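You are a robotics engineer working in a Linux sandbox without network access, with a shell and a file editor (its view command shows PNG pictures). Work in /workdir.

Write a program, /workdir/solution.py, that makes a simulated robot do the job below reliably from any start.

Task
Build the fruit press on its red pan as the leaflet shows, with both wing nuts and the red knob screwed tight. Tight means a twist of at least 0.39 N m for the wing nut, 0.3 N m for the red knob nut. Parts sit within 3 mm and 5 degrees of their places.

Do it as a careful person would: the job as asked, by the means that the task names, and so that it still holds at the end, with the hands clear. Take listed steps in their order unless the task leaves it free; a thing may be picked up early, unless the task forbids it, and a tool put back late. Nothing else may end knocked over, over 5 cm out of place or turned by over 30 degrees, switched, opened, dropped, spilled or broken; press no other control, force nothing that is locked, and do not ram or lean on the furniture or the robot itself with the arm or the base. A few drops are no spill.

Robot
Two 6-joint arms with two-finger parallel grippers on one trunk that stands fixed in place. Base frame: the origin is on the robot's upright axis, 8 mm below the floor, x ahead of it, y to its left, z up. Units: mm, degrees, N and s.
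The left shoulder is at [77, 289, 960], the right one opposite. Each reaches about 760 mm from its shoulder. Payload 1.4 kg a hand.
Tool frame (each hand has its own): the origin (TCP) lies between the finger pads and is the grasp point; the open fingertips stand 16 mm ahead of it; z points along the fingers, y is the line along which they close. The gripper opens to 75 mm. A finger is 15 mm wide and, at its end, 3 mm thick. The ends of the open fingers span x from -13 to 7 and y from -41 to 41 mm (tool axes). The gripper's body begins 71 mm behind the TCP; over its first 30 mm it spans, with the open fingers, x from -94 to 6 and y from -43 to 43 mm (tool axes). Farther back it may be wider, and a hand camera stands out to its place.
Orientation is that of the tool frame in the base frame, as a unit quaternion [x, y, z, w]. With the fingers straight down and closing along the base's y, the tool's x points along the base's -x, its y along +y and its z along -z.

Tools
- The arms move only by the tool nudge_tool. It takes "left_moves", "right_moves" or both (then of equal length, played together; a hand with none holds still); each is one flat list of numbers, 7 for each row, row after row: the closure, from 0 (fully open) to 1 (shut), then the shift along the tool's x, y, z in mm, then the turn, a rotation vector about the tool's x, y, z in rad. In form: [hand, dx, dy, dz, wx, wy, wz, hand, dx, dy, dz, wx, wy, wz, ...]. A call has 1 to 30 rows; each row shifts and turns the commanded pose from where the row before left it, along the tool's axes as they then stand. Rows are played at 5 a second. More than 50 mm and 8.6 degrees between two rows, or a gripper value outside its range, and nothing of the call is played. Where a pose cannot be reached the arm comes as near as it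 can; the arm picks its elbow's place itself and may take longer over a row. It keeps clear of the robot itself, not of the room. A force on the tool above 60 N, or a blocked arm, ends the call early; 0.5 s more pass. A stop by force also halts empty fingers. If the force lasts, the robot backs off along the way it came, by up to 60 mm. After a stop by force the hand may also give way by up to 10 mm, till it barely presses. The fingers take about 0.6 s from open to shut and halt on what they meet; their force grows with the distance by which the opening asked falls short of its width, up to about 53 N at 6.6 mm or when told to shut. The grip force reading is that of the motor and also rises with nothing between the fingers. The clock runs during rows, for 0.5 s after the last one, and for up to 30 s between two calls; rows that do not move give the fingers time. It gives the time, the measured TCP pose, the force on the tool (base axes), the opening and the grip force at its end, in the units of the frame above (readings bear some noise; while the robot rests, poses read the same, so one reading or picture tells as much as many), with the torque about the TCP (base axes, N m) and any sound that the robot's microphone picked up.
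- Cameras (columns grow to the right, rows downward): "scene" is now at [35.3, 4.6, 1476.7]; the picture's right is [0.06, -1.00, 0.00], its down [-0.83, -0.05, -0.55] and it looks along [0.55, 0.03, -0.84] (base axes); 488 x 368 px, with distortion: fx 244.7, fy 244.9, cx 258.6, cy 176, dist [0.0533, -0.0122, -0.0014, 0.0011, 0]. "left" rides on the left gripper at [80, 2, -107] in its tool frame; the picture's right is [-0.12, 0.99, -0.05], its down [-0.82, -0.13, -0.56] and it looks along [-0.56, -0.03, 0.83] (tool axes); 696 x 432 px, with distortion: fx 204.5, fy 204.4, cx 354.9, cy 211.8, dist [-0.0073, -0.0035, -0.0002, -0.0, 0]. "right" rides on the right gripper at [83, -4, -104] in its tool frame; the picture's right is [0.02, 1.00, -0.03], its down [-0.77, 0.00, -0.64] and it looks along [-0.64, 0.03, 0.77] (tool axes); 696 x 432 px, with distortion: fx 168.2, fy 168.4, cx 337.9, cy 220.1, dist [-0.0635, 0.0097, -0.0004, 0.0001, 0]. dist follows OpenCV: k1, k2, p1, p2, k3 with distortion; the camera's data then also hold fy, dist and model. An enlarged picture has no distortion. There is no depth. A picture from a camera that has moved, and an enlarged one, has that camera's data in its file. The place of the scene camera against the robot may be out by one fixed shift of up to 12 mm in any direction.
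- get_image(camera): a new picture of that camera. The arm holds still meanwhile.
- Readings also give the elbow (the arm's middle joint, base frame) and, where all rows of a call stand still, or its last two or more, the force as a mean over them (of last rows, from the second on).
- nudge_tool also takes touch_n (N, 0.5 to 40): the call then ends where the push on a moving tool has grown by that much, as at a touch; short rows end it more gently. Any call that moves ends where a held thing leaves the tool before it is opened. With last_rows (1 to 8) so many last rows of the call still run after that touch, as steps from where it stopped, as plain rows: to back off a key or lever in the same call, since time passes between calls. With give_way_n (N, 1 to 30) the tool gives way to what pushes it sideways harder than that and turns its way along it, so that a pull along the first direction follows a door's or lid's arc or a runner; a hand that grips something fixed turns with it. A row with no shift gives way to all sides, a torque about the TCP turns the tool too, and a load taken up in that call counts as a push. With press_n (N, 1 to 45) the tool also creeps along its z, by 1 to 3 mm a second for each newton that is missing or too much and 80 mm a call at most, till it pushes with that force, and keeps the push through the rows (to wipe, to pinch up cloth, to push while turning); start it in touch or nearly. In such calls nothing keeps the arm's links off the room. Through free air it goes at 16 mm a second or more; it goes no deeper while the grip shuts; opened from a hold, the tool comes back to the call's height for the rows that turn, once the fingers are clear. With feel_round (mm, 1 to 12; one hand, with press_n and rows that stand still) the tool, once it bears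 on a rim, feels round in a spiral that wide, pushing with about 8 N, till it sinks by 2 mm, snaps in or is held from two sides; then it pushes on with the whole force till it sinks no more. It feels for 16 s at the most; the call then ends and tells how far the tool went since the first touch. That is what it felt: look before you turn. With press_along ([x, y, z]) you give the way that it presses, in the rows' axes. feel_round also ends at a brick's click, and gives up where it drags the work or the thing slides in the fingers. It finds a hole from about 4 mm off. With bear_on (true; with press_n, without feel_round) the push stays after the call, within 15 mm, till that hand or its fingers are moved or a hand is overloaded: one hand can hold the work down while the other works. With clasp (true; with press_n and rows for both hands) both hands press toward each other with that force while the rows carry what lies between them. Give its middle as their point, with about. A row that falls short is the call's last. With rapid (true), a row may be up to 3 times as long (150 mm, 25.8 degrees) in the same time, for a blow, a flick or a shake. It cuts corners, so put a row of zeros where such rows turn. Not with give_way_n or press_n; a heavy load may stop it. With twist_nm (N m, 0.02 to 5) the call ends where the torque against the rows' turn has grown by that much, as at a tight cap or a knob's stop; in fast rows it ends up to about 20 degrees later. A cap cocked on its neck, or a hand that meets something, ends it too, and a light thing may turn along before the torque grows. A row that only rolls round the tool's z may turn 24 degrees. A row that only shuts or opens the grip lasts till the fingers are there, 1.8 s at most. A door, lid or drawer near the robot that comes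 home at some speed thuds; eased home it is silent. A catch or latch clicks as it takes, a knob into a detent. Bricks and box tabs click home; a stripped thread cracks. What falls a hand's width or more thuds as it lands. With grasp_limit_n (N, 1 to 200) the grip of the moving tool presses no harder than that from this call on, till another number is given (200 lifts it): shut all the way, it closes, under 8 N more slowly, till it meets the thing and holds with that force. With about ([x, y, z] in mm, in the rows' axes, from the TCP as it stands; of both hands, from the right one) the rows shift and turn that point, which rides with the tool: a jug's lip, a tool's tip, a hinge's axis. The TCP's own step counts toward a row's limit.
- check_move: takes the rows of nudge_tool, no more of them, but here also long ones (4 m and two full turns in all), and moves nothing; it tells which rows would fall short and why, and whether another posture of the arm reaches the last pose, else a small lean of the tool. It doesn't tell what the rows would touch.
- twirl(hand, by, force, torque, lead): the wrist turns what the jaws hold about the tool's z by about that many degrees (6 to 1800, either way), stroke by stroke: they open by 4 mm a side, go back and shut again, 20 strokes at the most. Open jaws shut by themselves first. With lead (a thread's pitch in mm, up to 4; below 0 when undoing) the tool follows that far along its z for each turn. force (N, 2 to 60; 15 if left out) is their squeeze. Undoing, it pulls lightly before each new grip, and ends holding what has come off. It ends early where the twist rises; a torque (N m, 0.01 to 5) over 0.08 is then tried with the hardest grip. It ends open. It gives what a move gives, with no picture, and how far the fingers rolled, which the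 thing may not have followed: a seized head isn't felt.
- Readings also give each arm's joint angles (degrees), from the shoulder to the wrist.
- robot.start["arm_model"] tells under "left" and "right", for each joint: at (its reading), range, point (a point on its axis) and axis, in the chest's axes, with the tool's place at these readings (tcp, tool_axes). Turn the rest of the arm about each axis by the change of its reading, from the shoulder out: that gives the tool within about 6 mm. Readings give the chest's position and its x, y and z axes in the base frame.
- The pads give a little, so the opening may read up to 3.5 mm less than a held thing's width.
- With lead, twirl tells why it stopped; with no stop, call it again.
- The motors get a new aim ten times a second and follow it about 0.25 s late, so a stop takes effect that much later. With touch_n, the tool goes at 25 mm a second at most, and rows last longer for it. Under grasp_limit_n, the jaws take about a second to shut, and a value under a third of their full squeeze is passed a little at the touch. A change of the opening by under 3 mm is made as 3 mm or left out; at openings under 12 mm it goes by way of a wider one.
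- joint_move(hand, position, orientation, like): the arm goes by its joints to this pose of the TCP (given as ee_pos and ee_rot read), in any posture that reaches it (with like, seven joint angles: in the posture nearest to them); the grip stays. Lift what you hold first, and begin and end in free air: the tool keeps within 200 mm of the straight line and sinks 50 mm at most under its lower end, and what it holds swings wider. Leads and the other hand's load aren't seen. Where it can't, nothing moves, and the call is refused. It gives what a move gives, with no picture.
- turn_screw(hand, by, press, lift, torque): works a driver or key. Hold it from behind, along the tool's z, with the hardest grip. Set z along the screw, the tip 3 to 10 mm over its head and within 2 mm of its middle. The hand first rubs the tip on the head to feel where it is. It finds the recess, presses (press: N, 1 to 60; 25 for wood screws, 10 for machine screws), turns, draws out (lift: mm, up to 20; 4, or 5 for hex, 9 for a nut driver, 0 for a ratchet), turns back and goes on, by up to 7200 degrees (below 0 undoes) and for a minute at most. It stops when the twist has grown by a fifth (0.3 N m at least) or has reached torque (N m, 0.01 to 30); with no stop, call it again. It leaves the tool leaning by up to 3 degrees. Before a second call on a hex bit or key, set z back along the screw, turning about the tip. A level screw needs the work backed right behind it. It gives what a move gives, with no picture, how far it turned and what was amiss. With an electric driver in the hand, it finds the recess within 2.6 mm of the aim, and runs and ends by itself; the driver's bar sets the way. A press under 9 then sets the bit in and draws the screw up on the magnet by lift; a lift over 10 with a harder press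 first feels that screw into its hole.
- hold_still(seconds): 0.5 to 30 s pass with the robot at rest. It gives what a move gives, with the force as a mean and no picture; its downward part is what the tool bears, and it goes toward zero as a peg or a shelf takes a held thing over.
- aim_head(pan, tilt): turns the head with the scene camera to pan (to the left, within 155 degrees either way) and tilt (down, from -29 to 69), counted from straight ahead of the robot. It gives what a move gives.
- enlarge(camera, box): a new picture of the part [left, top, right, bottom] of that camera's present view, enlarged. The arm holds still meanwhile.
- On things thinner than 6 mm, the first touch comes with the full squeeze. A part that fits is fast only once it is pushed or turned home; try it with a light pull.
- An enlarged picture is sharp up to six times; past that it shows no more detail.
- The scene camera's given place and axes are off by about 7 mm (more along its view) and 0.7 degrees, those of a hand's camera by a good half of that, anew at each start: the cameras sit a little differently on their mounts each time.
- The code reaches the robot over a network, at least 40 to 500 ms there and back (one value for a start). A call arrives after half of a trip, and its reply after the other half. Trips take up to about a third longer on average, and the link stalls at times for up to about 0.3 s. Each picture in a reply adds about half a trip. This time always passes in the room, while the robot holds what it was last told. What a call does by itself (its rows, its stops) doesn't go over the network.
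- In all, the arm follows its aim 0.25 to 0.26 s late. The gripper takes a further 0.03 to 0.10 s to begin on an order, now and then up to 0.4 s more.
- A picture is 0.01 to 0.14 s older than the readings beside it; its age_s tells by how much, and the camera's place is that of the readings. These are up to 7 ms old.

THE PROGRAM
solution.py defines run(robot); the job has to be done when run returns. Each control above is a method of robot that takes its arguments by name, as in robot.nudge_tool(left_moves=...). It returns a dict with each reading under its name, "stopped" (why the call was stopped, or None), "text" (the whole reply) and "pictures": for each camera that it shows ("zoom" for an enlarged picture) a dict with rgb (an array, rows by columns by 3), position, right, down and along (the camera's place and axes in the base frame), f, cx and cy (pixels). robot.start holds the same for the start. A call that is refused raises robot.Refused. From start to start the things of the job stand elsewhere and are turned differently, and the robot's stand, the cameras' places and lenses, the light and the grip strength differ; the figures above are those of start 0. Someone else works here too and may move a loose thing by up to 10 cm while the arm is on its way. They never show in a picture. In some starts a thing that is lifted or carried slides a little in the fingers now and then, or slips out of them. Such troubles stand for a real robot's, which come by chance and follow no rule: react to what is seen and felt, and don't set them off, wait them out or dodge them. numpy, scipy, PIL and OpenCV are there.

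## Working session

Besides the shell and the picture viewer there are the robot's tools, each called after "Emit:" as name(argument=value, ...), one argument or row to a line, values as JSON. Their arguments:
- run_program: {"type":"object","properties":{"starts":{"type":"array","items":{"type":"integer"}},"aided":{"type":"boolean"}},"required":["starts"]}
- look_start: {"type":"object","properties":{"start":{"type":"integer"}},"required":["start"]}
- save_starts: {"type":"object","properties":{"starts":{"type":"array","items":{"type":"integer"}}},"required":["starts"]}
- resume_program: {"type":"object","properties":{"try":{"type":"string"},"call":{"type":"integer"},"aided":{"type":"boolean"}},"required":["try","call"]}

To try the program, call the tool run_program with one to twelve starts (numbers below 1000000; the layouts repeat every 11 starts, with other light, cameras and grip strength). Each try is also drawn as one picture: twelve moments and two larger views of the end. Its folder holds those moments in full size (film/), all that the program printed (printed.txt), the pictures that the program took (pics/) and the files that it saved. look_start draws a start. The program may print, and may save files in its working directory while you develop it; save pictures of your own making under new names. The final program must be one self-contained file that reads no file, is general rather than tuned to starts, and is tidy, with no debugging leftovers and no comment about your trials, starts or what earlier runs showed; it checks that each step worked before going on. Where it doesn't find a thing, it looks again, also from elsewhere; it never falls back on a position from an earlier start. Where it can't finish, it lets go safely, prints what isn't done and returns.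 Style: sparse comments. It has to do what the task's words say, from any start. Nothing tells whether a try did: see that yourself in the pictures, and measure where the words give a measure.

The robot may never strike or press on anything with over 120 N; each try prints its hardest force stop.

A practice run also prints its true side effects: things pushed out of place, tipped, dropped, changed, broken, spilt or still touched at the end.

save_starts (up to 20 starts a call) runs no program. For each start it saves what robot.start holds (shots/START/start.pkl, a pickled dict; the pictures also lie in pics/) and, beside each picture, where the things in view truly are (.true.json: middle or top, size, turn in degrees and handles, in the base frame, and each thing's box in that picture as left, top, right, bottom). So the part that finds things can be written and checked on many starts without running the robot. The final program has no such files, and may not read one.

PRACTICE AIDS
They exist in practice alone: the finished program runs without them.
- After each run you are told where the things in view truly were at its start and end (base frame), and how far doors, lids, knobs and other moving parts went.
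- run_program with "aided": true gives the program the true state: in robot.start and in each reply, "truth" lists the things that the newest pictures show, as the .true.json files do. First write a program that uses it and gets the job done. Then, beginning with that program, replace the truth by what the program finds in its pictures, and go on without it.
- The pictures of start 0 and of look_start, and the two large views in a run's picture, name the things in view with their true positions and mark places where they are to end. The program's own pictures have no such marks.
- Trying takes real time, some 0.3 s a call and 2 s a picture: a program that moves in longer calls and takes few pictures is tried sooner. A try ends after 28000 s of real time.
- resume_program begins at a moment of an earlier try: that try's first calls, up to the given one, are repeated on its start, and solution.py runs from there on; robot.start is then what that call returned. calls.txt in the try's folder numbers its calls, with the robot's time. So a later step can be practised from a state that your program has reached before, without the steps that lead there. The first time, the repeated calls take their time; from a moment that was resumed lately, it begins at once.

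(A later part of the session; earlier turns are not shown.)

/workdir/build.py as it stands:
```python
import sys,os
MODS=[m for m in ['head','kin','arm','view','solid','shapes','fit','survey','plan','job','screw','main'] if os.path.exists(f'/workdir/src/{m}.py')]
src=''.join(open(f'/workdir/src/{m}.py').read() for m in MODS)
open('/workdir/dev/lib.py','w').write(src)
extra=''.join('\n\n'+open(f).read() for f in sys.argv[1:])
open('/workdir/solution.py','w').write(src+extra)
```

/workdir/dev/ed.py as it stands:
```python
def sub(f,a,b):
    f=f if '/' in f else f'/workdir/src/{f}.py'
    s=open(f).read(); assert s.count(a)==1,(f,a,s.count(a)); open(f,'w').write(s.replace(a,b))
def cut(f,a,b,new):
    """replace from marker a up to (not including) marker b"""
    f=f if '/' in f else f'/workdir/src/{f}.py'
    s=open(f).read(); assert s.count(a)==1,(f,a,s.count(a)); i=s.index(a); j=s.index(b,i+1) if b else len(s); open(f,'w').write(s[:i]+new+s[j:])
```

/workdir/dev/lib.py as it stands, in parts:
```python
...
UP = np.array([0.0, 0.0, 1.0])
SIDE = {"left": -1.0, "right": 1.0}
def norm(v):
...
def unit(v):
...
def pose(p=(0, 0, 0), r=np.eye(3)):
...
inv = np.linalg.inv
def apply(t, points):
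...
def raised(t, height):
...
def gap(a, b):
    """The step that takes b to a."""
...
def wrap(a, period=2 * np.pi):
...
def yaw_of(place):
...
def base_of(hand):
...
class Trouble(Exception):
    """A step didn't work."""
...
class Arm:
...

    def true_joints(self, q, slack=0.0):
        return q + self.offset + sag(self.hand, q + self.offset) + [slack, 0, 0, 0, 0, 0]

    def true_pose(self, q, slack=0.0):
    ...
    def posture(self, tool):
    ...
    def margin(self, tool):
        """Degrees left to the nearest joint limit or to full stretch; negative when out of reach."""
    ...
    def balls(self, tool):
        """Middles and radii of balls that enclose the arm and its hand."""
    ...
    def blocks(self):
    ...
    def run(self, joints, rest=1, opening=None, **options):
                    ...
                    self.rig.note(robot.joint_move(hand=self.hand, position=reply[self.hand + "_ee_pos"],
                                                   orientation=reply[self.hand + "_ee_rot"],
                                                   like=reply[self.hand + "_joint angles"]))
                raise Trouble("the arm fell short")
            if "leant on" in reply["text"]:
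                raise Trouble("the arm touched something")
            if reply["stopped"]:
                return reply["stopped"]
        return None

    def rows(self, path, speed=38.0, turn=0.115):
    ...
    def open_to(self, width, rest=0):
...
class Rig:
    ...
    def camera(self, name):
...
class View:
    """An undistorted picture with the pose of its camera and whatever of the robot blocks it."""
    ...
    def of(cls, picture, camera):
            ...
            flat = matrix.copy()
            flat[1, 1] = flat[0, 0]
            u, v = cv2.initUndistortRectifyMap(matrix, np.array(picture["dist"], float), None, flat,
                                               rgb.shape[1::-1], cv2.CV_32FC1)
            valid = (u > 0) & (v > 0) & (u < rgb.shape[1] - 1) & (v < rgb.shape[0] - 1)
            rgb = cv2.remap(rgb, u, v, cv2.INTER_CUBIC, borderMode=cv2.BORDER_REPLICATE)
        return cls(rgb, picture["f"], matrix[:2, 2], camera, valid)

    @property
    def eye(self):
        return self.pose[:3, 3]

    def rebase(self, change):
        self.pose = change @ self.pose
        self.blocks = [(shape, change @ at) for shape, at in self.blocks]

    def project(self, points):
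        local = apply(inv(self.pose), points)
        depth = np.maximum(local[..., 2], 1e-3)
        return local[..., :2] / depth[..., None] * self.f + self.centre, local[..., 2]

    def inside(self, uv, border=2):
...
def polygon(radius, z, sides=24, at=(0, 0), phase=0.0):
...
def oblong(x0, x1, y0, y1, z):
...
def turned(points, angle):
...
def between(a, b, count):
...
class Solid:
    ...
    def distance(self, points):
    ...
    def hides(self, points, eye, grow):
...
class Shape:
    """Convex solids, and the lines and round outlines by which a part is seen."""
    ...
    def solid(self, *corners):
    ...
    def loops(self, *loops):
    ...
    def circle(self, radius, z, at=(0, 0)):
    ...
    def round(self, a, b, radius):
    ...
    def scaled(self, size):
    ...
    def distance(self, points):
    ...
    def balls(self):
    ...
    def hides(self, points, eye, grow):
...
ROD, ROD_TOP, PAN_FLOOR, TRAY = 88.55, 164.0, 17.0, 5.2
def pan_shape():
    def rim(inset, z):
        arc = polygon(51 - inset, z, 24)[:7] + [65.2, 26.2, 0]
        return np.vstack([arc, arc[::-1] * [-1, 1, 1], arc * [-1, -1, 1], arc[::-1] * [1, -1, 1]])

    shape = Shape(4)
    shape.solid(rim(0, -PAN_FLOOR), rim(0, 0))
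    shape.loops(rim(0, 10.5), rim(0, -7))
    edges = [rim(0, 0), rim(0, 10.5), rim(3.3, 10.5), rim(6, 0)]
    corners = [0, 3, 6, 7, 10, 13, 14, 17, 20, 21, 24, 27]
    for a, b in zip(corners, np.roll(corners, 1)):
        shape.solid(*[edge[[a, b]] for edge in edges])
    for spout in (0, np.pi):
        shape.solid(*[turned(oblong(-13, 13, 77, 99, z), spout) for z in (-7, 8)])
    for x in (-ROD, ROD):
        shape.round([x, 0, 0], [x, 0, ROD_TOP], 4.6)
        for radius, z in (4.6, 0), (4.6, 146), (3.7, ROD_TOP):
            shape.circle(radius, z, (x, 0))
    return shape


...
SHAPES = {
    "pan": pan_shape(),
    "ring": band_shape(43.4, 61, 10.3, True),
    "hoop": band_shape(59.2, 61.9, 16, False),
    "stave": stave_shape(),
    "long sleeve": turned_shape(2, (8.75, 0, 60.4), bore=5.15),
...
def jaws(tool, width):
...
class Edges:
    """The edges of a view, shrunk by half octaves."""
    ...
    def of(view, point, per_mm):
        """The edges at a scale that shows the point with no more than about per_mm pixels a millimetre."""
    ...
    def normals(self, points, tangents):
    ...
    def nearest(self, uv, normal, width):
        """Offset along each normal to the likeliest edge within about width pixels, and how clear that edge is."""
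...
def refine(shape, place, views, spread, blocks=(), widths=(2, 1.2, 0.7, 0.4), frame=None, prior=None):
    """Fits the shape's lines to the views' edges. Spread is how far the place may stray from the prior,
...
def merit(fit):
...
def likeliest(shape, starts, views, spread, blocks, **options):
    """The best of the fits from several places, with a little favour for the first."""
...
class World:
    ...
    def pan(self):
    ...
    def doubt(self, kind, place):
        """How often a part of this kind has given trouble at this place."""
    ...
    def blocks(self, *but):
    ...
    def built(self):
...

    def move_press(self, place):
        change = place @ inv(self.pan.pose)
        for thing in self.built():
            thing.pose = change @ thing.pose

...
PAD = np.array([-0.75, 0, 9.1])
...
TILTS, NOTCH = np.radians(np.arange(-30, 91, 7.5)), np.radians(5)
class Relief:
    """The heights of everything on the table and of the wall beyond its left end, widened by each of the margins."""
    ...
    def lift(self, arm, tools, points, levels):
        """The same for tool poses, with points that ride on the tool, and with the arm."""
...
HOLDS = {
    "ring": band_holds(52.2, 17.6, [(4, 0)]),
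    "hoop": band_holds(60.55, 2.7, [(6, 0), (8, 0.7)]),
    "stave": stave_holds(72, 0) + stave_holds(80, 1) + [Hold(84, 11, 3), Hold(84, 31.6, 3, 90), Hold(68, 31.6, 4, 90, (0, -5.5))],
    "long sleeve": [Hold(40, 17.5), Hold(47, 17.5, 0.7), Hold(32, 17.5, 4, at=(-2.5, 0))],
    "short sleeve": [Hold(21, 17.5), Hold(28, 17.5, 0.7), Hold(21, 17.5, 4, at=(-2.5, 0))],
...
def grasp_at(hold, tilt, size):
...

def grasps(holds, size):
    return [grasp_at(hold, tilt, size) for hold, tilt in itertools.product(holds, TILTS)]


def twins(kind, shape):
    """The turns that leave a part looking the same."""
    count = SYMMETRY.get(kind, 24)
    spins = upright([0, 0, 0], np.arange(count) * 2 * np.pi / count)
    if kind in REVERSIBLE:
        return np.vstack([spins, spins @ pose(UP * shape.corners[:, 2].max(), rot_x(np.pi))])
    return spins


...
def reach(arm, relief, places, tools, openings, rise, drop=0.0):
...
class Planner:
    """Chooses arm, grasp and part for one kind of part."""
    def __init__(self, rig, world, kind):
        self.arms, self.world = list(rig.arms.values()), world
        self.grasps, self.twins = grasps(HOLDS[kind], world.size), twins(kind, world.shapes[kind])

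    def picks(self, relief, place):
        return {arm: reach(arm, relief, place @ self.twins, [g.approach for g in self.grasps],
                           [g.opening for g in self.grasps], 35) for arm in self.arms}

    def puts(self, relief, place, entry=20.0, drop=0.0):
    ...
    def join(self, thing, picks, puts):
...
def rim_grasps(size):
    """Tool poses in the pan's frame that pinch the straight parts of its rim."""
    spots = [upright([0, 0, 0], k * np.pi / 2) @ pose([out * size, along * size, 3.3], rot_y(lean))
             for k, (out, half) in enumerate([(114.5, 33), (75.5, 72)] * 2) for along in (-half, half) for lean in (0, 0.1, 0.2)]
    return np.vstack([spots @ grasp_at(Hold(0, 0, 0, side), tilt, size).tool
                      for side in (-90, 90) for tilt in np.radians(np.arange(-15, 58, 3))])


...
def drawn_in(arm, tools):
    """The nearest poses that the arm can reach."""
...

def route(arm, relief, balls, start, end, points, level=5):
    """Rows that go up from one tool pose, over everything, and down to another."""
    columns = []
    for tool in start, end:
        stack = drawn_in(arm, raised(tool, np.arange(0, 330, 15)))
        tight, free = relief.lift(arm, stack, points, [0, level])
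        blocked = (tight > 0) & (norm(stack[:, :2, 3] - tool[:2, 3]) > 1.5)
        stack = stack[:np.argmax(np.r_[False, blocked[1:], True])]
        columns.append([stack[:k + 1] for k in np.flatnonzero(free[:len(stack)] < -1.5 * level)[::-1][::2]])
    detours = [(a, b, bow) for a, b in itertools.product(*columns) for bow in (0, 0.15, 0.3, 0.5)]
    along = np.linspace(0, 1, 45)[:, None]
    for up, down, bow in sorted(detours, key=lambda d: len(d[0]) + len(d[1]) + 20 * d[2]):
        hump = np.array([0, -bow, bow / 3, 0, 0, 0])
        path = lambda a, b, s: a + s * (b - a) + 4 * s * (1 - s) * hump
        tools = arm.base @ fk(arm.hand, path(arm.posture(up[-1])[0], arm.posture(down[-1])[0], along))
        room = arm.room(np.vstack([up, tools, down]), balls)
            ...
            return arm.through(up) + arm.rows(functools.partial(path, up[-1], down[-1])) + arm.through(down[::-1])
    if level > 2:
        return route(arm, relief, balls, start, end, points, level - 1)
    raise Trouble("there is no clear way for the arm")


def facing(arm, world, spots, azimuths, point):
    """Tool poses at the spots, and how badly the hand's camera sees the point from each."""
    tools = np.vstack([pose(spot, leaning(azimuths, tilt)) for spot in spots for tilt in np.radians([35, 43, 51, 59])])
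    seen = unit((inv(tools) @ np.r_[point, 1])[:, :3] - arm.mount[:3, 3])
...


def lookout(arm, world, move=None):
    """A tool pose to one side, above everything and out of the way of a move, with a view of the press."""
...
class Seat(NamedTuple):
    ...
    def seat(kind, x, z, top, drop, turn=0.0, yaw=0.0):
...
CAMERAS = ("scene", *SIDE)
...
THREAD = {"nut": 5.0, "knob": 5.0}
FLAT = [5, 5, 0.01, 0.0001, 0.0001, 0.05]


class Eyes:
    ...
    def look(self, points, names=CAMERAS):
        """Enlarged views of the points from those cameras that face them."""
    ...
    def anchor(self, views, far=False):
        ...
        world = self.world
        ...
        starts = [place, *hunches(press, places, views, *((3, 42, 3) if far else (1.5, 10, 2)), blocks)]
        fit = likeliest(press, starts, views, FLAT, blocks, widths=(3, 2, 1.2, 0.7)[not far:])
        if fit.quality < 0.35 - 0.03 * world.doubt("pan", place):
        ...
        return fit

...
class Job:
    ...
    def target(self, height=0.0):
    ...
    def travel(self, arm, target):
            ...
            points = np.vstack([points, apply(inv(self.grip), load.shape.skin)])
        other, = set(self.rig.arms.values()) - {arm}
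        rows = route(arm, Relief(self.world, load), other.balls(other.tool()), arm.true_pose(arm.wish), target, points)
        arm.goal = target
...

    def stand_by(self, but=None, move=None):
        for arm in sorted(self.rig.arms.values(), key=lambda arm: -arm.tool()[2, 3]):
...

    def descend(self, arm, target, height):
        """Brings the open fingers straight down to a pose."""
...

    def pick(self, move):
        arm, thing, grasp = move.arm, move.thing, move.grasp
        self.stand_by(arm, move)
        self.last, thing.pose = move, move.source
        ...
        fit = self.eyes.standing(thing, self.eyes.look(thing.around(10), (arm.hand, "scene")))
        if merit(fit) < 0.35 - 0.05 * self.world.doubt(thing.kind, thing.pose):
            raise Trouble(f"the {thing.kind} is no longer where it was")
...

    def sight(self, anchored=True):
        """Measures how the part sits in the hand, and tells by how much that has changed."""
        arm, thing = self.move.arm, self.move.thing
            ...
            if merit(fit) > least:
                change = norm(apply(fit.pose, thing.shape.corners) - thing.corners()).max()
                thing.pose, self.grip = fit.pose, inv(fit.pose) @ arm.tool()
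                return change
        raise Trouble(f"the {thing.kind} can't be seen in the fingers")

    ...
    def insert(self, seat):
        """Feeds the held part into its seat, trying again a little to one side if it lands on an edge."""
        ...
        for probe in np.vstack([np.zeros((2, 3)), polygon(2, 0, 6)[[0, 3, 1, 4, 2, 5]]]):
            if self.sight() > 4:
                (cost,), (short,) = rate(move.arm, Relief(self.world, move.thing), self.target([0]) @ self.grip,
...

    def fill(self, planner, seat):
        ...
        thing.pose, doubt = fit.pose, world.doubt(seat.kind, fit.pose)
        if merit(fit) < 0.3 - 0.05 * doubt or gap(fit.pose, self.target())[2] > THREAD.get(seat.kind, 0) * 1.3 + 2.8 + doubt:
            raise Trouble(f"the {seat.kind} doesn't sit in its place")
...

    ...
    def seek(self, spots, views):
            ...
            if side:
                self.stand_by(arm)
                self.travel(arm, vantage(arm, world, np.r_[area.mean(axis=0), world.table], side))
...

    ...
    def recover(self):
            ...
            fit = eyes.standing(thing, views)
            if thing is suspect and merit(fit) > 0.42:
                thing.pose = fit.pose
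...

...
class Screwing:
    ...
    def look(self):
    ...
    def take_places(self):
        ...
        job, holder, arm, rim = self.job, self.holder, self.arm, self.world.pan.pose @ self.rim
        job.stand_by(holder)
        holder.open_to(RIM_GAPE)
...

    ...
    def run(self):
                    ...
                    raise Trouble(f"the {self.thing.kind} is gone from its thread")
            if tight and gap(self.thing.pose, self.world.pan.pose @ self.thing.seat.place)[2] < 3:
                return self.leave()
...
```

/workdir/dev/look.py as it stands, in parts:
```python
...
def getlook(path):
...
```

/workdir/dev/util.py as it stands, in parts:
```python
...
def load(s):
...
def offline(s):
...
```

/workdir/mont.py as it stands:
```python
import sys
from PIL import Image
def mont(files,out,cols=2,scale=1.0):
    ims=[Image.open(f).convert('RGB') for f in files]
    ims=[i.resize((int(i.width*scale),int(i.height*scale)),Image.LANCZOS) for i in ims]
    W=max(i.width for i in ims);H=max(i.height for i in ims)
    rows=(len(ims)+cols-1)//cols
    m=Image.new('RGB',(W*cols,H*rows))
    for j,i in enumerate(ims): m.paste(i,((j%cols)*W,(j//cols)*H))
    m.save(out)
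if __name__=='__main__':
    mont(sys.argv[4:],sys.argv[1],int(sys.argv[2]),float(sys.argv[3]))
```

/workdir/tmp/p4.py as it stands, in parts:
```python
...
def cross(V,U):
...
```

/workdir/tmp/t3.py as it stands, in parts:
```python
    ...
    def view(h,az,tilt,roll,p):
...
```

View /workdir/tmp/a.png

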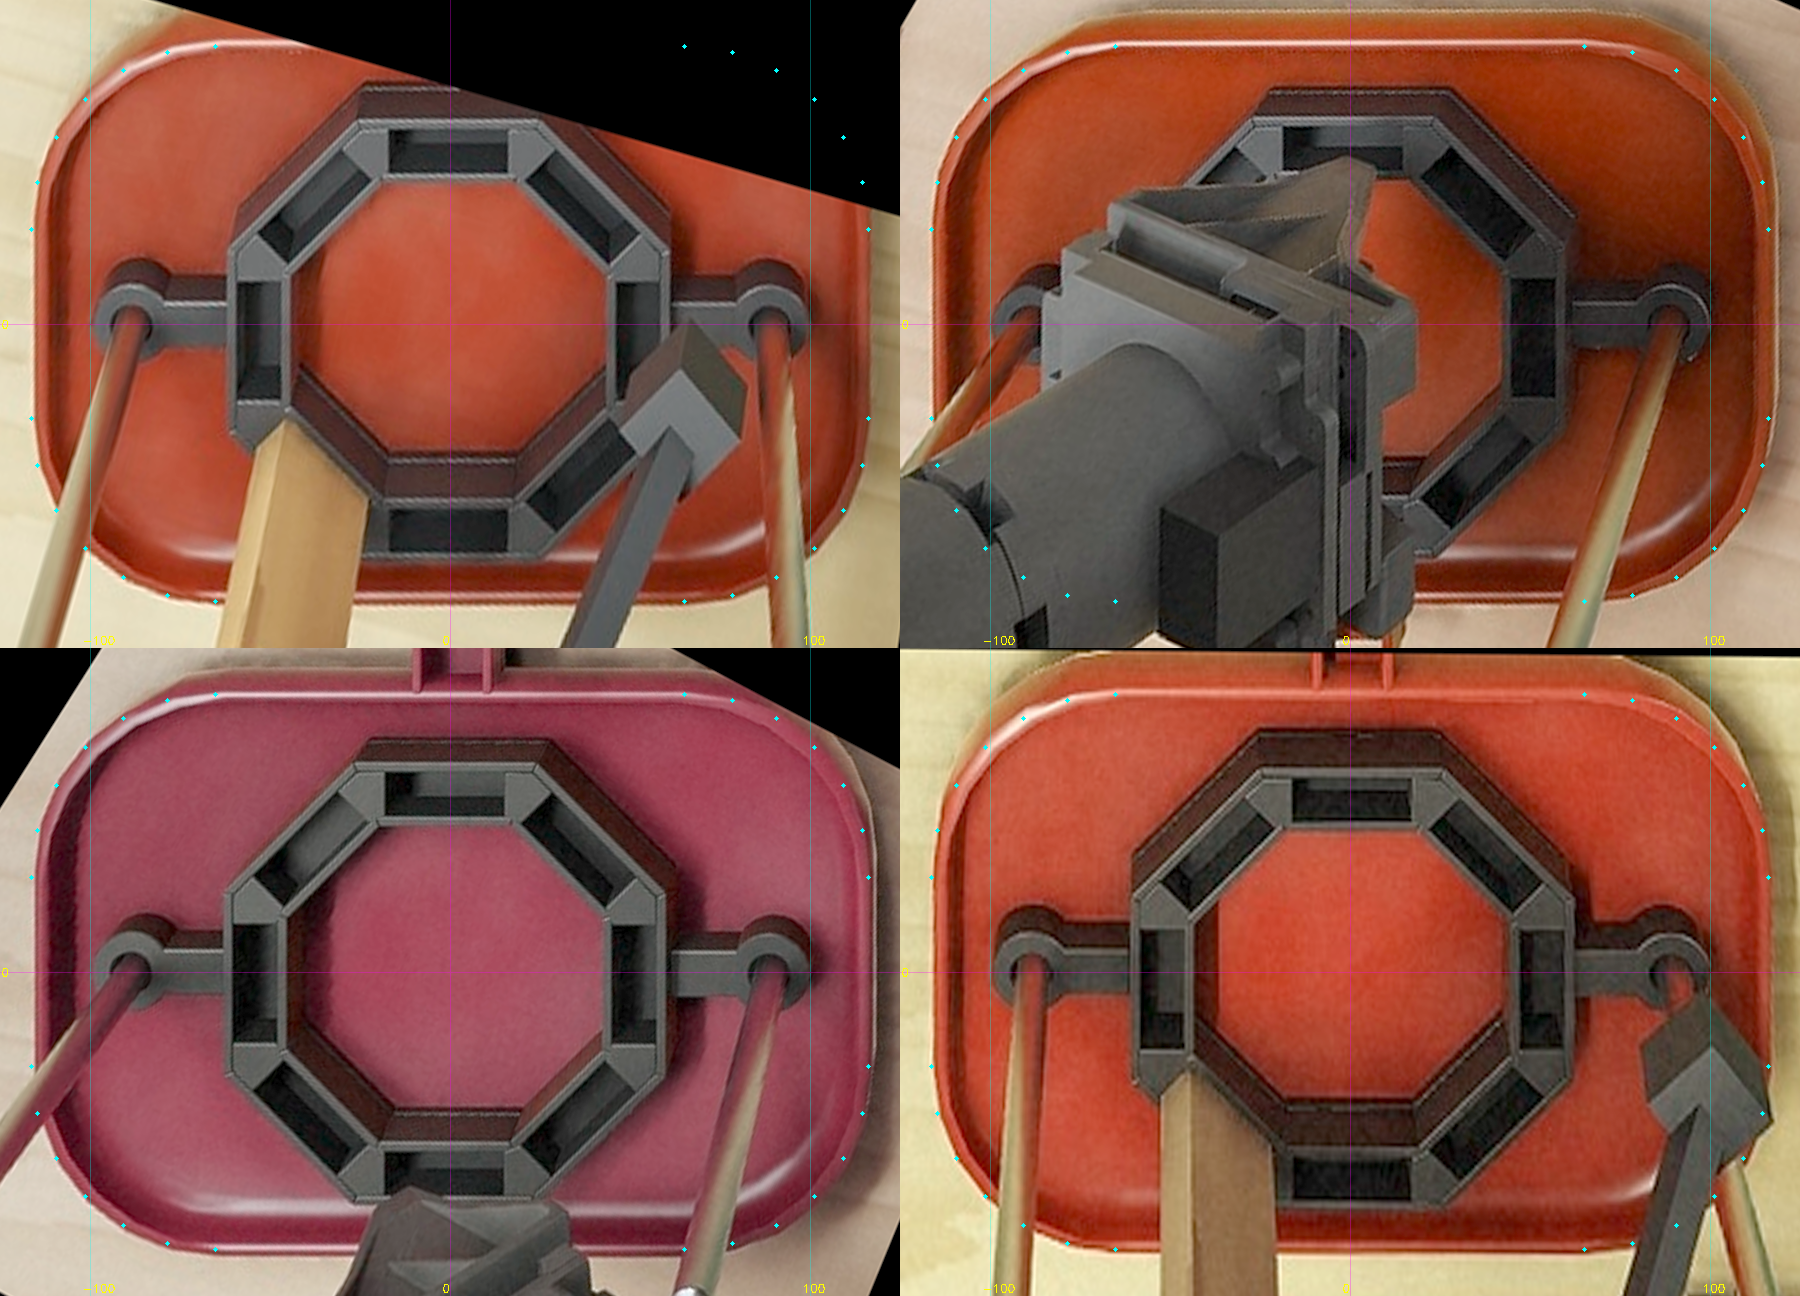

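```bash
cd /workdir && cat > tmp/pan2.py <<'E'
import sys,glob,re; sys.path.insert(0,'/workdir/dev')
from look import *
V=[]
for r,s,d in pickle.load(open('tmp/panviews.pkl','rb')):
    v=View(cv2.imdecode(d['jpg'],1),d['f'],d['centre'],d['pose']); v.blocks=d['blocks']; v.name=d['name']; V.append((r,s,v))
def model(a,b,r,z,n):
    an=np.linspace(0,np.pi/2,n+1); arc=np.c_[a-r+r*np.cos(an),b-r+r*np.sin(an),0*an+z]
    c=np.vstack([arc, arc[::-1] * [-1, 1, 1], arc * [-1, -1, 1], arc[::-1] * [1, -1, 1]])
    cnt=([24//n]*n+[30]+[24//n]*n+[12])*2
    return np.vstack([between(p,q,k) for p,q,k in zip(c,np.roll(c,-1,0),cnt)]),np.vstack([np.tile(unit(q-p),(k,1)) for p,q,k in zip(c,np.roll(c,-1,0),cnt)])
def fit(p,n,near,sel=lambda r,v:True):
    p=np.array(p,float); S=[]
    P,T=model(*p,n); N=np.cross(T,UP)
    for r,s,v in V:
        if not sel(r,v): continue
        f=(unit(v.eye-P*s)*N).sum(1); ok=(f>0.15) if near else (f<-0.02)
        uv,d=v.project(P*s); ok&=v.inside(uv,6)&(d>30)
        for o,at in v.blocks:
            if ok.any(): ok[ok]=~o.hides(apply(inv(at),P[ok]*s),apply(inv(at),v.eye),2)
        if ok.sum()>5: S.append((s,Edges.of(v,(P[ok]*s).mean(0),2.5),ok))
    for it,wd in enumerate([3,2,2,1.5,1,1,1]):
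        A=[];B=[];W=[]; P,T=model(*p,n); J=[model(*(p+d),n)[0]-P for d in np.eye(4)]
        for s,e,ok in S:
            uv,nr=e.normals(P[ok]*s,T[ok]); pm=e.view.f/e.view.project(P[ok]*s)[1]; off,cl=e.nearest(uv,nr,max(1.2,wd*np.median(pm)))
            A.append(np.array([((e.view.project((P+j)[ok]*s)[0]-uv)*nr).sum(1)/pm for j in J]).T); B.append(off/pm); W.append(cl)
        A,B,W=np.vstack(A),np.concatenate(B),np.concatenate(W); w=np.sqrt(W/(B**2+(.6*wd)**2))
        p+=np.linalg.lstsq(A*w[:,None],B*w,rcond=None)[0]
    return p.round(2).tolist(),len(B),round(np.mean(W*np.exp(-.5*(B/.4)**2)),3),round(W.mean(),2)
for n in 3,4,6,8: print('top far',n,fit([116.2,77.2,51,10.5],n,0))
for n in 4,6: print('top near',n,fit([116.2,77.2,51,10.5],n,1))
for n in 4,6: print('low',n,fit([116.2,77.2,51,-7],n,1))
for run in '029_start14','029_start16','029_start17','029_start19': print(run,fit([116.2,77.2,51,10.5],4,0,lambda r,v:r==run),fit([116.2,77.2,51,-7],4,1,lambda r,v:r==run))
E
python3 tmp/pan2.py
```

```text
top far 3 ([116.28, 79.13, 49.14, 9.68], 4115, np.float64(0.476), np.float64(0.92))
top far 4 ([116.31, 79.16, 50.37, 9.62], 4135, np.float64(0.487), np.float64(0.92))
top far 6 ([116.3, 79.16, 51.36, 9.59], 4138, np.float64(0.503), np.float64(0.93))
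top far 8 ([116.28, 79.16, 51.62, 9.57], 4139, np.float64(0.499), np.float64(0.93))
top near 4 ([116.89, 76.9, 46.41, 11.39], 1527, np.float64(0.376), np.float64(0.92))
top near 6 ([115.47, 76.63, 43.34, 10.39], 1556, np.float64(0.39), np.float64(0.92))
low 4 ([114.28, 76.56, 48.83, -8.63], 962, np.float64(0.458), np.float64(0.87))
low 6 ([113.83, 76.27, 48.92, -9.08], 980, np.float64(0.472), np.float64(0.87))
029_start14 ([116.06, 79.26, 50.69, 9.63], 940, np.float64(0.499), np.float64(0.92)) ([114.3, 76.88, 50.49, -9.09], 214, np.float64(0.47), np.float64(0.87))
029_start16 ([116.75, 78.89, 50.23, 8.92], 961, np.float64(0.566), np.float64(0.9)) ([115.06, 77.27, 50.27, -7.31], 272, np.float64(0.742), np.float64(0.96))
029_start17 ([115.99, 79.32, 50.21, 9.7], 1197, np.float64(0.553), np.float64(0.95)) ([114.93, 75.95, 45.61, -7.85], 206, np.float64(0.689), np.float64(0.86))
029_start19 ([116.43, 79.22, 50.56, 9.87], 1037, np.float64(0.607), np.float64(0.91)) ([113.2, 77.71, 47.92, -7.93], 270, np.float64(0.485), np.float64(0.78))
```

```bash
cd /workdir && cat > tmp/pan3.py <<'E'
import sys,glob,re; sys.path.insert(0,'/workdir/dev')
from look import *
def mk(loops,a=116.3,b=79.15,r=51.4,top=9.6,th=4,rt=ROD_TOP,tz=146):
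    def rim(inset, z):
        arc = polygon(r - inset, z, 24)[:7] + [a-r, b-r, 0]
        return np.vstack([arc, arc[::-1] * [-1, 1, 1], arc * [-1, -1, 1], arc[::-1] * [1, -1, 1]])
    shape = Shape(4)
    shape.solid(rim(6, -PAN_FLOOR), rim(2.1,-8.3), rim(0, 0))
    shape.loops(*[rim(*l) for l in loops])
    edges = [rim(0, 0), rim(0, top), rim(th, top), rim(6, 0)]
    corners = [0, 3, 6, 7, 10, 13, 14, 17, 20, 21, 24, 27]
    for a_, b_ in zip(corners, np.roll(corners, 1)): shape.solid(*[edge[[a_, b_]] for edge in edges])
    for spout in (0, np.pi): shape.solid(*[turned(oblong(-13, 13, 77, 99, z), spout) for z in (-7, 8)])
    for x in (-ROD, ROD):
        shape.round([x, 0, 0], [x, 0, rt], 4.6)
        for radius, z in (4.6, 0), (4.6, tz), (3.7, rt): shape.circle(radius, z, (x, 0))
    return shape
C=dict(old=SHAPES['pan'],new=mk([(0,9.6),(2.1,-8.3)]),inner=mk([(0,9.6),(4,9.6),(2.1,-8.3)]),top=mk([(0,9.6)]),mid=mk([(0,10),(1.5,-8)],b=78.3,top=10))
if __name__=='__main__':
 for run in '029_start14','029_start16','029_start17','029_start19':
    key=lambda p:int(re.findall(r'look(\d+)',p)[0])
    for p in sorted(glob.glob(f'runs/{run}/look*_hand.pkl'),key=key)[:1]+sorted(glob.glob(f'runs/{run}/look*_seat.pkl'),key=key)[:2]:
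        D,job,views,t,fit=getlook(p); w=job.world; t.pose=fit.pose; o=[]
        for v in views: v.pose=job.rig.camera(v.name)
        for k,s in C.items():
            f=refine(s.scaled(w.size),w.pan.pose,views,[3,3,3,1e-4,1e-4,.02],w.blocks(w.pan),(2,1.2,.7)); o.append(f'{k} {f.quality:.2f} {gap(f.pose,w.pan.pose)[:3]}')
        print(p[9:],' '.join(o),gap(w.of('ring')[0].pose,w.pan.pose)[2].round(1))
E
python3 tmp/pan3.py
```

```text
start14/look74_hand.pkl old 0.57 [-1.  -0.6  2. ] new 0.64 [-1.3 -0.9  1.4] inner 0.58 [-1.4 -0.9  2. ] top 0.65 [-1.3 -0.9  1.4] mid 0.65 [-1.3 -0.9  1.6] 178.7
start14/look89_seat.pkl old 0.54 [-0.8 -0.5  1.3] new 0.55 [-0.4 -0.2  0.7] inner 0.52 [-1.3 -0.8  2.2] top 0.60 [-0.9 -0.6  1.3] mid 0.55 [-1.1 -0.8  0.8] 1.0
start14/look114_seat.pkl old 0.63 [-1.1 -1.2  1.6] new 0.65 [-0.9 -1.1  0.9] inner 0.56 [-1.  -1.1  2.4] top 0.66 [-0.9 -1.1  1. ] mid 0.63 [-1.2 -1.3  0.3] 1.0
start16/look75_hand.pkl old 0.55 [ 1.3 -0.3 -0.2] new 0.55 [ 0.7 -0.5 -0. ] inner 0.59 [ 0.4 -0.4  0.5] top 0.55 [ 0.7 -0.5 -0. ] mid 0.48 [ 0.8 -0.4  0.4] 175.9
start16/look89_seat.pkl old 0.52 [ 0.3 -0.4  0.5] new 0.51 [ 0.2 -0.3  0.6] inner 0.44 [-0.1 -0.1  1.3] top 0.51 [ 0.2 -0.3  0.4] mid 0.51 [-0.  -0.5  0.7] 0.0
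start16/look115_seat.pkl old 0.65 [-1.  -0.2  1.3] new 0.63 [-0.6 -0.5  0.7] inner 0.58 [-0.6 -0.5  1.1] top 0.65 [-0.6 -0.5  0.7] mid 0.65 [-0.6 -0.5  1.1] 0.0
start17/look75_hand.pkl old 0.52 [-0.1 -0.1 -0.6] new 0.54 [0.4 0.1 0.9] inner 0.53 [0.3 0.2 1.9] top 0.54 [0.4 0.1 0.9] mid 0.58 [0.  0.  0.4] 178.4
start17/look168_seat.pkl old 0.50 [ 0.1  0.1 -0.2] new 0.53 [0.7 0.2 0.5] inner 0.47 [0.5 0.1 1. ] top 0.54 [0.7 0.2 0.6] mid 0.55 [ 0.6  0.1 -0.1] 0.8
start17/look192_seat.pkl old 0.53 [ 0.2  0.1 -0.2] new 0.62 [ 1.2  0.1 -0. ] inner 0.55 [1.4 0.2 0.8] top 0.63 [ 1.2  0.1 -0.1] mid 0.56 [0.9 0.2 0.6] 0.8
start19/look74_hand.pkl old 0.46 [0.  0.3 2.1] new 0.50 [-0.6  0.   1.8] inner 0.49 [-0.9 -0.2  2.2] top 0.51 [-0.6  0.   1.8] mid 0.48 [-0.2  0.2  1.8] 173.3
start19/look89_seat.pkl old 0.59 [-2.2 -1.   2. ] new 0.65 [-0.4 -0.7  2.6] inner 0.62 [-0.9 -0.8  3.1] top 0.68 [-0.6 -0.7  2.8] mid 0.66 [-1.6 -0.9  2.5] 2.2
start19/look114_seat.pkl old 0.53 [-0.7 -0.6  0.7] new 0.63 [-0.4 -0.4  2.1] inner 0.58 [-0.5 -0.5  2.2] top 0.64 [-0.4 -0.4  2.1] mid 0.61 [-0.5 -0.5  1.9] 2.2
```

```bash
cd /workdir && cp -r src tmp/src_029 && cat > tmp/e1.py <<'E'
import sys; sys.path.insert(0,'/workdir/dev')
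from ed import *
sub('shapes','polygon(51 - inset, z, 24)[:7] + [65.2, 26.2, 0]','polygon(51.4 - inset, z, 24)[:7] + [64.9, 27.6, 0]')
cut('shapes','    shape.solid(rim(0, -PAN_FLOOR), rim(0, 0))','    corners = [0, 3','''    shape.solid(rim(4, -PAN_FLOOR), rim(2.1, -8.3), rim(0, 0))
    shape.loops(rim(0, 9.6), rim(2.1, -8.3))
    edges = [rim(0, 0), rim(0, 9.6), rim(4.3, 9.6), rim(7, 0)]
''')
sub('plan','[(114.5, 33), (75.5, 72)]','[(114.3, 33), (76.5, 72)]')
cut('plan','def grasps(holds, size):','def twins','''def grasps(holds, shape, size):
    """The grasps in which only the pads meet the part."""
    for hold, tilt in itertools.product(holds, TILTS):
        grasp = grasp_at(hold, tilt, size)
        shut, wide = [min(shape.distance(apply(at, finger.skin)).min() for finger, at in jaws(tool, width))
                      for tool, width in ((grasp.tool, grasp.width), (grasp.approach, grasp.opening))]
        if shut > -0.8 and wide > 0.5:
            yield grasp._replace(cost=grasp.cost + 4 * max(0, -shut) + 0.7 * max(0, 3.5 - wide))


''')
sub('plan','''        self.grasps, self.twins = grasps(HOLDS[kind], world.size), twins(kind, world.shapes[kind])

    def picks(self, relief, place):
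        return {arm: reach(arm, relief, place @ self.twins, [g.approach for g in self.grasps],
                           [g.opening for g in self.grasps], 35) for arm in self.arms}
''','''        self.grasps = list(grasps(HOLDS[kind], world.shapes[kind], world.size))
        self.twins = twins(kind, world.shapes[kind])

    def picks(self, relief, place):
        """Jaws that turn a part between the rails of a tray would turn the tray too."""
        picks = {arm: reach(arm, relief, place @ self.twins, [g.approach for g in self.grasps],
                            [g.opening for g in self.grasps], 35) for arm in self.arms}
        racked = any(norm(gap(place, thing.home)[:3]) < 10 for thing in self.world.of("stave")
                     if thing.home[2, 3] > self.world.table + TRAY / 2)
        for pick in picks.values() if racked else ():
            pick.cost[:] += [20 * norm(gap(g.approach, g.tool)[3:]) for g in self.grasps]
        return picks
''')
cut('plan','def route(','    detours = ','''def route(arm, relief, balls, start, end, points):
    """Rows that go up from one tool pose, over everything, and down to another."""
    for level, aside in (5, 0), (4, 0), (3, 0), (3, 30), (3, -30), (2, 0), (2, 30), (2, -30):
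        if rows := arch(arm, relief, balls, start, end, points, level, aside):
            return rows
    raise Trouble("there is no clear way for the arm")


def arch(arm, relief, balls, start, end, points, level, aside):
    columns, heights = [], np.arange(0, 330, 15)
    for tool in start, end:
        stack = drawn_in(arm, pose(np.outer(np.interp(heights, [30, 90], [0, aside]), [0, 1, 0])) @ raised(tool, heights))
        tight, free = relief.lift(arm, stack, points, [0, level])
        blocked = (tight > 0) & (norm(stack[:, :2, 3] - tool[:2, 3]) > 1.5)
        stack = stack[:np.argmax(np.r_[False, blocked[1:], True])]
        columns.append([stack[:k + 1] for k in np.flatnonzero(free[:len(stack)] < -1.5 * level)[::-1][::2]])
''')
cut('plan','    if level > 2:\n','\n\ndef facing','    return None\n')
sub('arm','''    def true_joints(self''','''    @property
    def other(self):
        return next(arm for arm in self.rig.arms.values() if arm is not self)

    def true_joints(self''')
sub('job','''        other, = set(self.rig.arms.values()) - {arm}
        rows = route(arm, Relief(self.world, load), other.balls(other.tool()), arm.true_pose(arm.wish), target, points)''','''        balls = arm.other.balls(arm.other.tool())
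        rows = route(arm, Relief(self.world, load), balls, arm.true_pose(arm.wish), target, points)''')
cut('job','    def stand_by(','    def descend','''    def withdraw(self, arm, move=None):
        if norm(gap(target := lookout(arm, self.world, move), arm.tool())[:3]) > 30:
            self.travel(arm, target)
            arm.open_to(75)

    def stand_by(self):
        across = max(self.rig.arms.values(), key=lambda arm: SIDE[arm.hand] * arm.tool()[1, 3])
        with contextlib.suppress(Trouble):
            self.withdraw(across)
        self.withdraw(across.other)
        self.withdraw(across)

''')
sub('job','self.stand_by(arm, move)','self.withdraw(arm.other, move)')
sub('job','self.stand_by(arm)','self.withdraw(arm.other)')
sub('screw','job.stand_by(holder)','job.withdraw(arm)')
sub('job','if merit(fit) < 0.35 - 0.05 * self.world.doubt(thing.kind, thing.pose):','if fit.quality < 0.39 - 0.04 * self.world.doubt(thing.kind, thing.pose):')
sub('job','if thing is suspect and merit(fit) > 0.42:','if thing is suspect and fit.quality > 0.55 and fit.seen > 0.15:')
sub('job','''                change = norm(apply(fit.pose, thing.shape.corners) - thing.corners()).max()
                thing.pose, self.grip = fit.pose, inv(fit.pose) @ arm.tool()
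                return change
''','''                change = gap(pose(-PAD) @ inv(self.grip) @ inv(fit.pose) @ arm.tool() @ pose(PAD), np.eye(4))
                thing.pose, self.grip = fit.pose, inv(fit.pose) @ arm.tool()
                return norm(change * [1, 0, 1, 0, 55, 0]) > 5
''')
sub('job','and tells by how much that has changed."""','and tells whether it has slid there."""')
sub('job','if self.sight() > 4:','if self.sight():')
sub('job','''        if merit(fit) < 0.3 - 0.05 * doubt or gap(fit.pose, self.target())[2] > THREAD.get(seat.kind, 0) * 1.3 + 2.8 + doubt:''','''        if merit(fit) < 0.3 - 0.05 * doubt or world.proud(thing, seat) > 1.5 * THREAD.get(seat.kind, 0) + 2.7 + doubt:''')
sub('screw','''gap(self.thing.pose, self.world.pan.pose @ self.thing.seat.place)[2] < 3:''','''self.world.proud(self.thing, self.thing.seat) < 3:''')
sub('survey','''    def move_press(self''','''    def proud(self, thing, seat):
        """How much higher a part sits in its seat than those that are already on the press do in theirs."""
        def rise(part, place):
            return part.corners()[:, 2].min() - (self.pan.pose @ place)[2, 3]

        return rise(thing, seat.place) - np.median([0.7] + [rise(other, other.seat.place) for other in self.built()[1:]])

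    def move_press(self''')
sub('job','FLAT = [5, 5, 0.01, 0.0001, 0.0001, 0.05]\n','')
sub('job','''        fit = likeliest(press, starts, views, FLAT, blocks,''','''        spread = [5, 5, 0.5 if len(views) == len(CAMERAS) else 0.01, 1e-4, 1e-4, 0.05]
        fit = likeliest(press, starts, views, spread, blocks,''')
E
python3 tmp/e1.py && python3 build.py && (python3 dev/tplan.py 0 1 2 3 4 5 > tmp/tp1.txt 2>&1 & python3 dev/tplan.py 6 7 8 9 10 > tmp/tp2.txt 2>&1; wait; cat tmp/tp1.txt tmp/tp2.txt)
```

```text
0 51s 936 rin l1 t38|sta l2 t45|sta l9 t45 d6|> r1 t23|sta l6 t38 d2|sta r2 t60|sta r6 t75|sta r2 t45|> r2 t60|sta l1 t23|> r8 t68|sta l1 t23|lon l4 t60|> r0 t0|lon l4 t52 d2|hoo l3 t30 d20|pla l1 t38|sho r3 t45|sho l4 t52|bea l2 t45|nut r4 t45|> l0 t0|nut l3 t30|han l4 t45|kno l1 t45
1 29s 1014 rin r3 t30|sta r2 t52|sta r0 t0|sta r1 t30|sta r0 t0|sta r1 t15|sta r0 t7|sta r0 t15|sta r0 t30|lon r3 t30|lon r3 t30|hoo r2 t15 d20|pla r0 t15|sho r2 t15|sho r1 t23|bea r1 t15|nut l6 t45|> r17 t15|nut r2 t7|han r1 t30|kno r3 t15
2 22s 800 rin r1 t38|sta r1 t23|sta r2 t30|sta r2 t60|sta r2 t60|sta r1 t23|sta r0 t30|sta r3 t45|sta r2 t45|lon r3 t52 d10|lon r3 t45 d28|hoo l3 t38 d20|pla r0 t23|sho r1 t30|sho r1 t23|bea r2 t30|nut r5 t45|nut l3 t30|han r1 t30|kno r0 t30
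3 40s 932 rin l1 t30|> r0 t0|sta l1 t30|sta l2 t60|> r0 t15|sta l1 t38|sta r2 t60|> r1 t15|sta l1 t23|sta r7 t75|sta r4 t60|sta r7 t45 d2|lon l4 t60|lon r2 t60|hoo l3 t23 d21|pla l0 t30|sho l2 t45|> r0 t0|sho l1 t23|bea l2 t38|nut l4 t45|nut l2 t38|han l2 t45|kno l1 t38
4 30s 928 rin r2 t15|sta r2 t60|sta r0 t0|sta r0 t7|sta r0 t15|sta r1 t23|sta r3 t30|sta r1 t38|> r1 t30|sta r1 t15|lon r3 t30|lon l2 t60|hoo l3 t30 d20|pla r0 t23|sho r1 t30|sho r3 t30|bea r2 t30|nut r2 t22|nut r2 t45|han r1 t30|kno r0 t30
5 23s 813 rin r6 t30|sta r1 t0|sta r1 t23|sta r3 t0|sta r1 t30|sta r1 t30|sta r1 t38|sta r4 t38|sta r7 t60 d1|lon l4 t52 d14|lon r3 t30|hoo l3 t45 d20|pla r0 t23|sho r2 t23|sho r2 t23|bea r2 t30|nut r5 t45|nut l2 t38|han r1 t30|kno r1 t30
6 25s 869 rin r9 t23|sta r1 t7|sta r0 t8|sta r1 t38|sta r0 t0|sta r1 t15|sta r0 t30|sta r3 t45|sta r7 t38 d3|lon r4 t45 d31|lon r2 t60|hoo l3 t30 d21|pla r0 t15|sho r1 t23|sho r1 t15|bea r1 t22|nut r3 t8|nut l4 t45|han r0 t23|kno r3 t22
7 50s 942 rin l1 t38|sta l2 t60|sta l2 t52|sta r2 t52|> r0 t23|sta l1 t45|> r1 t15|sta l1 t23|> r1 t45|sta l1 t38|> r2 t60|sta l1 t38|> r2 t60|sta l1 t23|lon r4 t52 d3|lon l4 t60|hoo l3 t30 d20|pla l0 t30|sho l3 t45|> r0 t0|sho l1 t30|bea l2 t45|nut r4 t45|nut l3 t23|han l2 t38|kno l1 t38
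8 47s 917 rin l1 t38|sta l2 t52|sta l9 t60 d5|> r0 t15|sta l2 t30|sta r2 t60|sta l2 t60|sta r3 t45 d2|> r0 t30|sta l0 t30|> r3 t68|sta l0 t30|lon r4 t60|lon l2 t60|hoo l3 t30 d20|pla l1 t38|sho l3 t45|> r0 t0|sho l2 t30|bea l2 t45|> l0 t0|nut l6 t45|nut l4 t45|han l2 t45|kno l1 t45
9 41s 950 rin l2 t38|sta r2 t52|sta l1 t45|sta r2 t45 d1|sta r7 t75 d1|sta r2 t45|> r0 t7|sta l0 t23|> r0 t7|sta l1 t38|> r1 t30|sta l1 t15|lon l4 t60|lon l4 t60|hoo l2 t15 d20|pla l0 t23|sho l2 t23|sho l3 t52|bea l2 t22|nut l4 t22|nut l3 t38|han l2 t45|kno l0 t23
10 47s 910 rin l1 t38|sta l5 t60|> r1 t38|sta l7 t30 d5|> r1 t15|sta l2 t30|sta r2 t52|> r1 t30|sta l2 t60|> r1 t45|sta l0 t30|> r2 t60|sta l0 t15|> r20 t75|sta l0 t30|lon l4 t60|lon r4 t52 d9|hoo l3 t30 d20|pla l0 t30|sho l3 t38|sho l3 t52|bea l2 t38|nut l3 t30|nut l4 t38|han l1 t30|kno l1 t38
```

```bash
cd /workdir && python3 - <<'E'
import sys; sys.path.insert(0,'/workdir/dev')
from ed import *
sub('survey','return part.corners()[:, 2].min() - (self.pan.pose @ place)[2, 3]','return np.mean(part.corners()[:, 2] - apply(self.pan.pose @ place, part.shape.corners)[:, 2])')
E
python3 build.py; cat > tmp/d2.py <<'E'
import sys; sys.path.insert(0,'/workdir/dev')
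from util import *
for s in 0,3,7,8,9,10:
    rig,w=offline(s); P=Planner(rig,w,'stave'); a=rig.arms['right']; o=[]
    for t in sorted(w.of('stave'),key=lambda t:norm((t.at-base_of('right'))[:2])):
        r=P.picks(Relief(w,t,t.pose),t.pose)[a]; c=r.cost+[g.cost for g in P.grasps]; k=c.argmin(); g=P.grasps[k]; d=t.at-base_of('right')
        if c[k]>2: print(s,t.at[:2],'z%.0f'%(t.at[2]-w.table),'dist %.0f'%norm(d[:2]),'rel yaw %.0f'%np.degrees(wrap(yaw_of(t.pose)-np.arctan2(d[1],d[0]),np.pi)),'cost %.1f'%c[k],'w',g.width.round(),'twist %.0f'%np.degrees(norm(gap(g.approach,g.tool)[3:])),'tilt %.0f'%np.degrees(np.arccos(-g.tool[2,2])),'margin',a.margin(r.part[k]@g.approach).round(),np.degrees(a.posture(r.part[k]@g.approach)[0]))
        w.things.remove(t)
E
python3 tmp/d2.py; ls shots/10/pics; python3 mont.py tmp/a.png 2 2 shots/10/pics/*scene.png shots/19/pics/*scene.png; python3 -c "
import pickle;print(pickle.load(open('shots/0/start.pkl','rb'))['arm_model']['right'])"
```

```text
0 [ 718.3 -131.2] z-1 dist 680 rel yaw 66 cost 2.1 w 32.0 twist 0 tilt 60 margin 26.0 [20.4 67.3 53.9  4.5 25.4 17. ]
0 [ 763.4 -175.2] z-1 dist 714 rel yaw 52 cost 7.6 w 11.0 twist 24 tilt 68 margin 11.0 [  3.9  77.9  39.3   0.9 -31.4 -14. ]
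7 [ 749.6 -292.4] z-1 dist 690 rel yaw 81 cost 2.1 w 32.0 twist 0 tilt 60 margin 25.0 [ 2.5 68.4 53.7  0.1  8.8  5.3]
7 [ 730.2 -124.9] z1 dist 693 rel yaw -73 cost 2.1 w 32.0 twist 0 tilt 60 margin 19.0 [ 10.7  71.2  47.6   4.6 -18.4 -10.8]
8 [ 741.6 -268.6] z-1 dist 682 rel yaw 56 cost 2.6 w 33.0 twist 0 tilt 68 margin 26.0 [10.4 69.8 54.6 -2.2 37.9 20.2]
9 [721.4 -60.9] z-0 dist 703 rel yaw -43 cost 6.3 w 11.0 twist 12 tilt 75 margin 20.0 [ 27.7  74.9  48.7 -13.5  37.   12.6]
10 [ 731.  -276.4] z-0 dist 671 rel yaw -69 cost 2.1 w 32.0 twist 0 tilt 60 margin 26.0 [ -3.5  66.9  54.    2.9 -22.5 -13.9]
10 [ 794.7 -169.4] z-0 dist 746 rel yaw 6 cost 16.7 w 11.0 twist 0 tilt 75 margin 10.0 [  7.5  81.4  38.6 -13.9  -8.1  -1.9]
000_left.json
000_left.png
000_left.true.json
000_right.json
000_right.png
000_right.true.json
000_scene.json
000_scene.png
000_scene.true.json
{'at': [-36.66, 4.33, 0.0, 101.21, 73.9, 90.57, -36.63], 'range': [[-148.0, 173.0], [-88.0, 118.0], [0.0, 0.0], [2.0, 175.0], [-88.0, 88.0], [2.0, 178.0], [-118.0, 118.0]], 'point': [[60.0, -300.0, -40.9], [76.1, -311.9, 0.0], [76.1, -311.9, 0.0], [92.1, -323.8, 263.2], [294.3, -474.3, 255.4], [326.6, -498.4, 181.8], [294.9, -475.3, 146.1]], 'axis': [[0.0, 0.0, 1.0], [0.597, 0.8022, 0.0], [0.0, 0.0, 0.0], [0.597, 0.8022, 0.0], [0.597, 0.8022, 0.0], [-0.8022, 0.597, -0.0098], [0.002, -0.0138, -0.9999]], 'slides': [False, False, False, False, False, False, False], 'tcp': [251.2, -477.1, 15.1], 'tool_axes': [[-1.0, 0.0005, -0.002], [0.0005, 0.9999, -0.0138], [0.002, -0.0138, -0.9999]]}
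```

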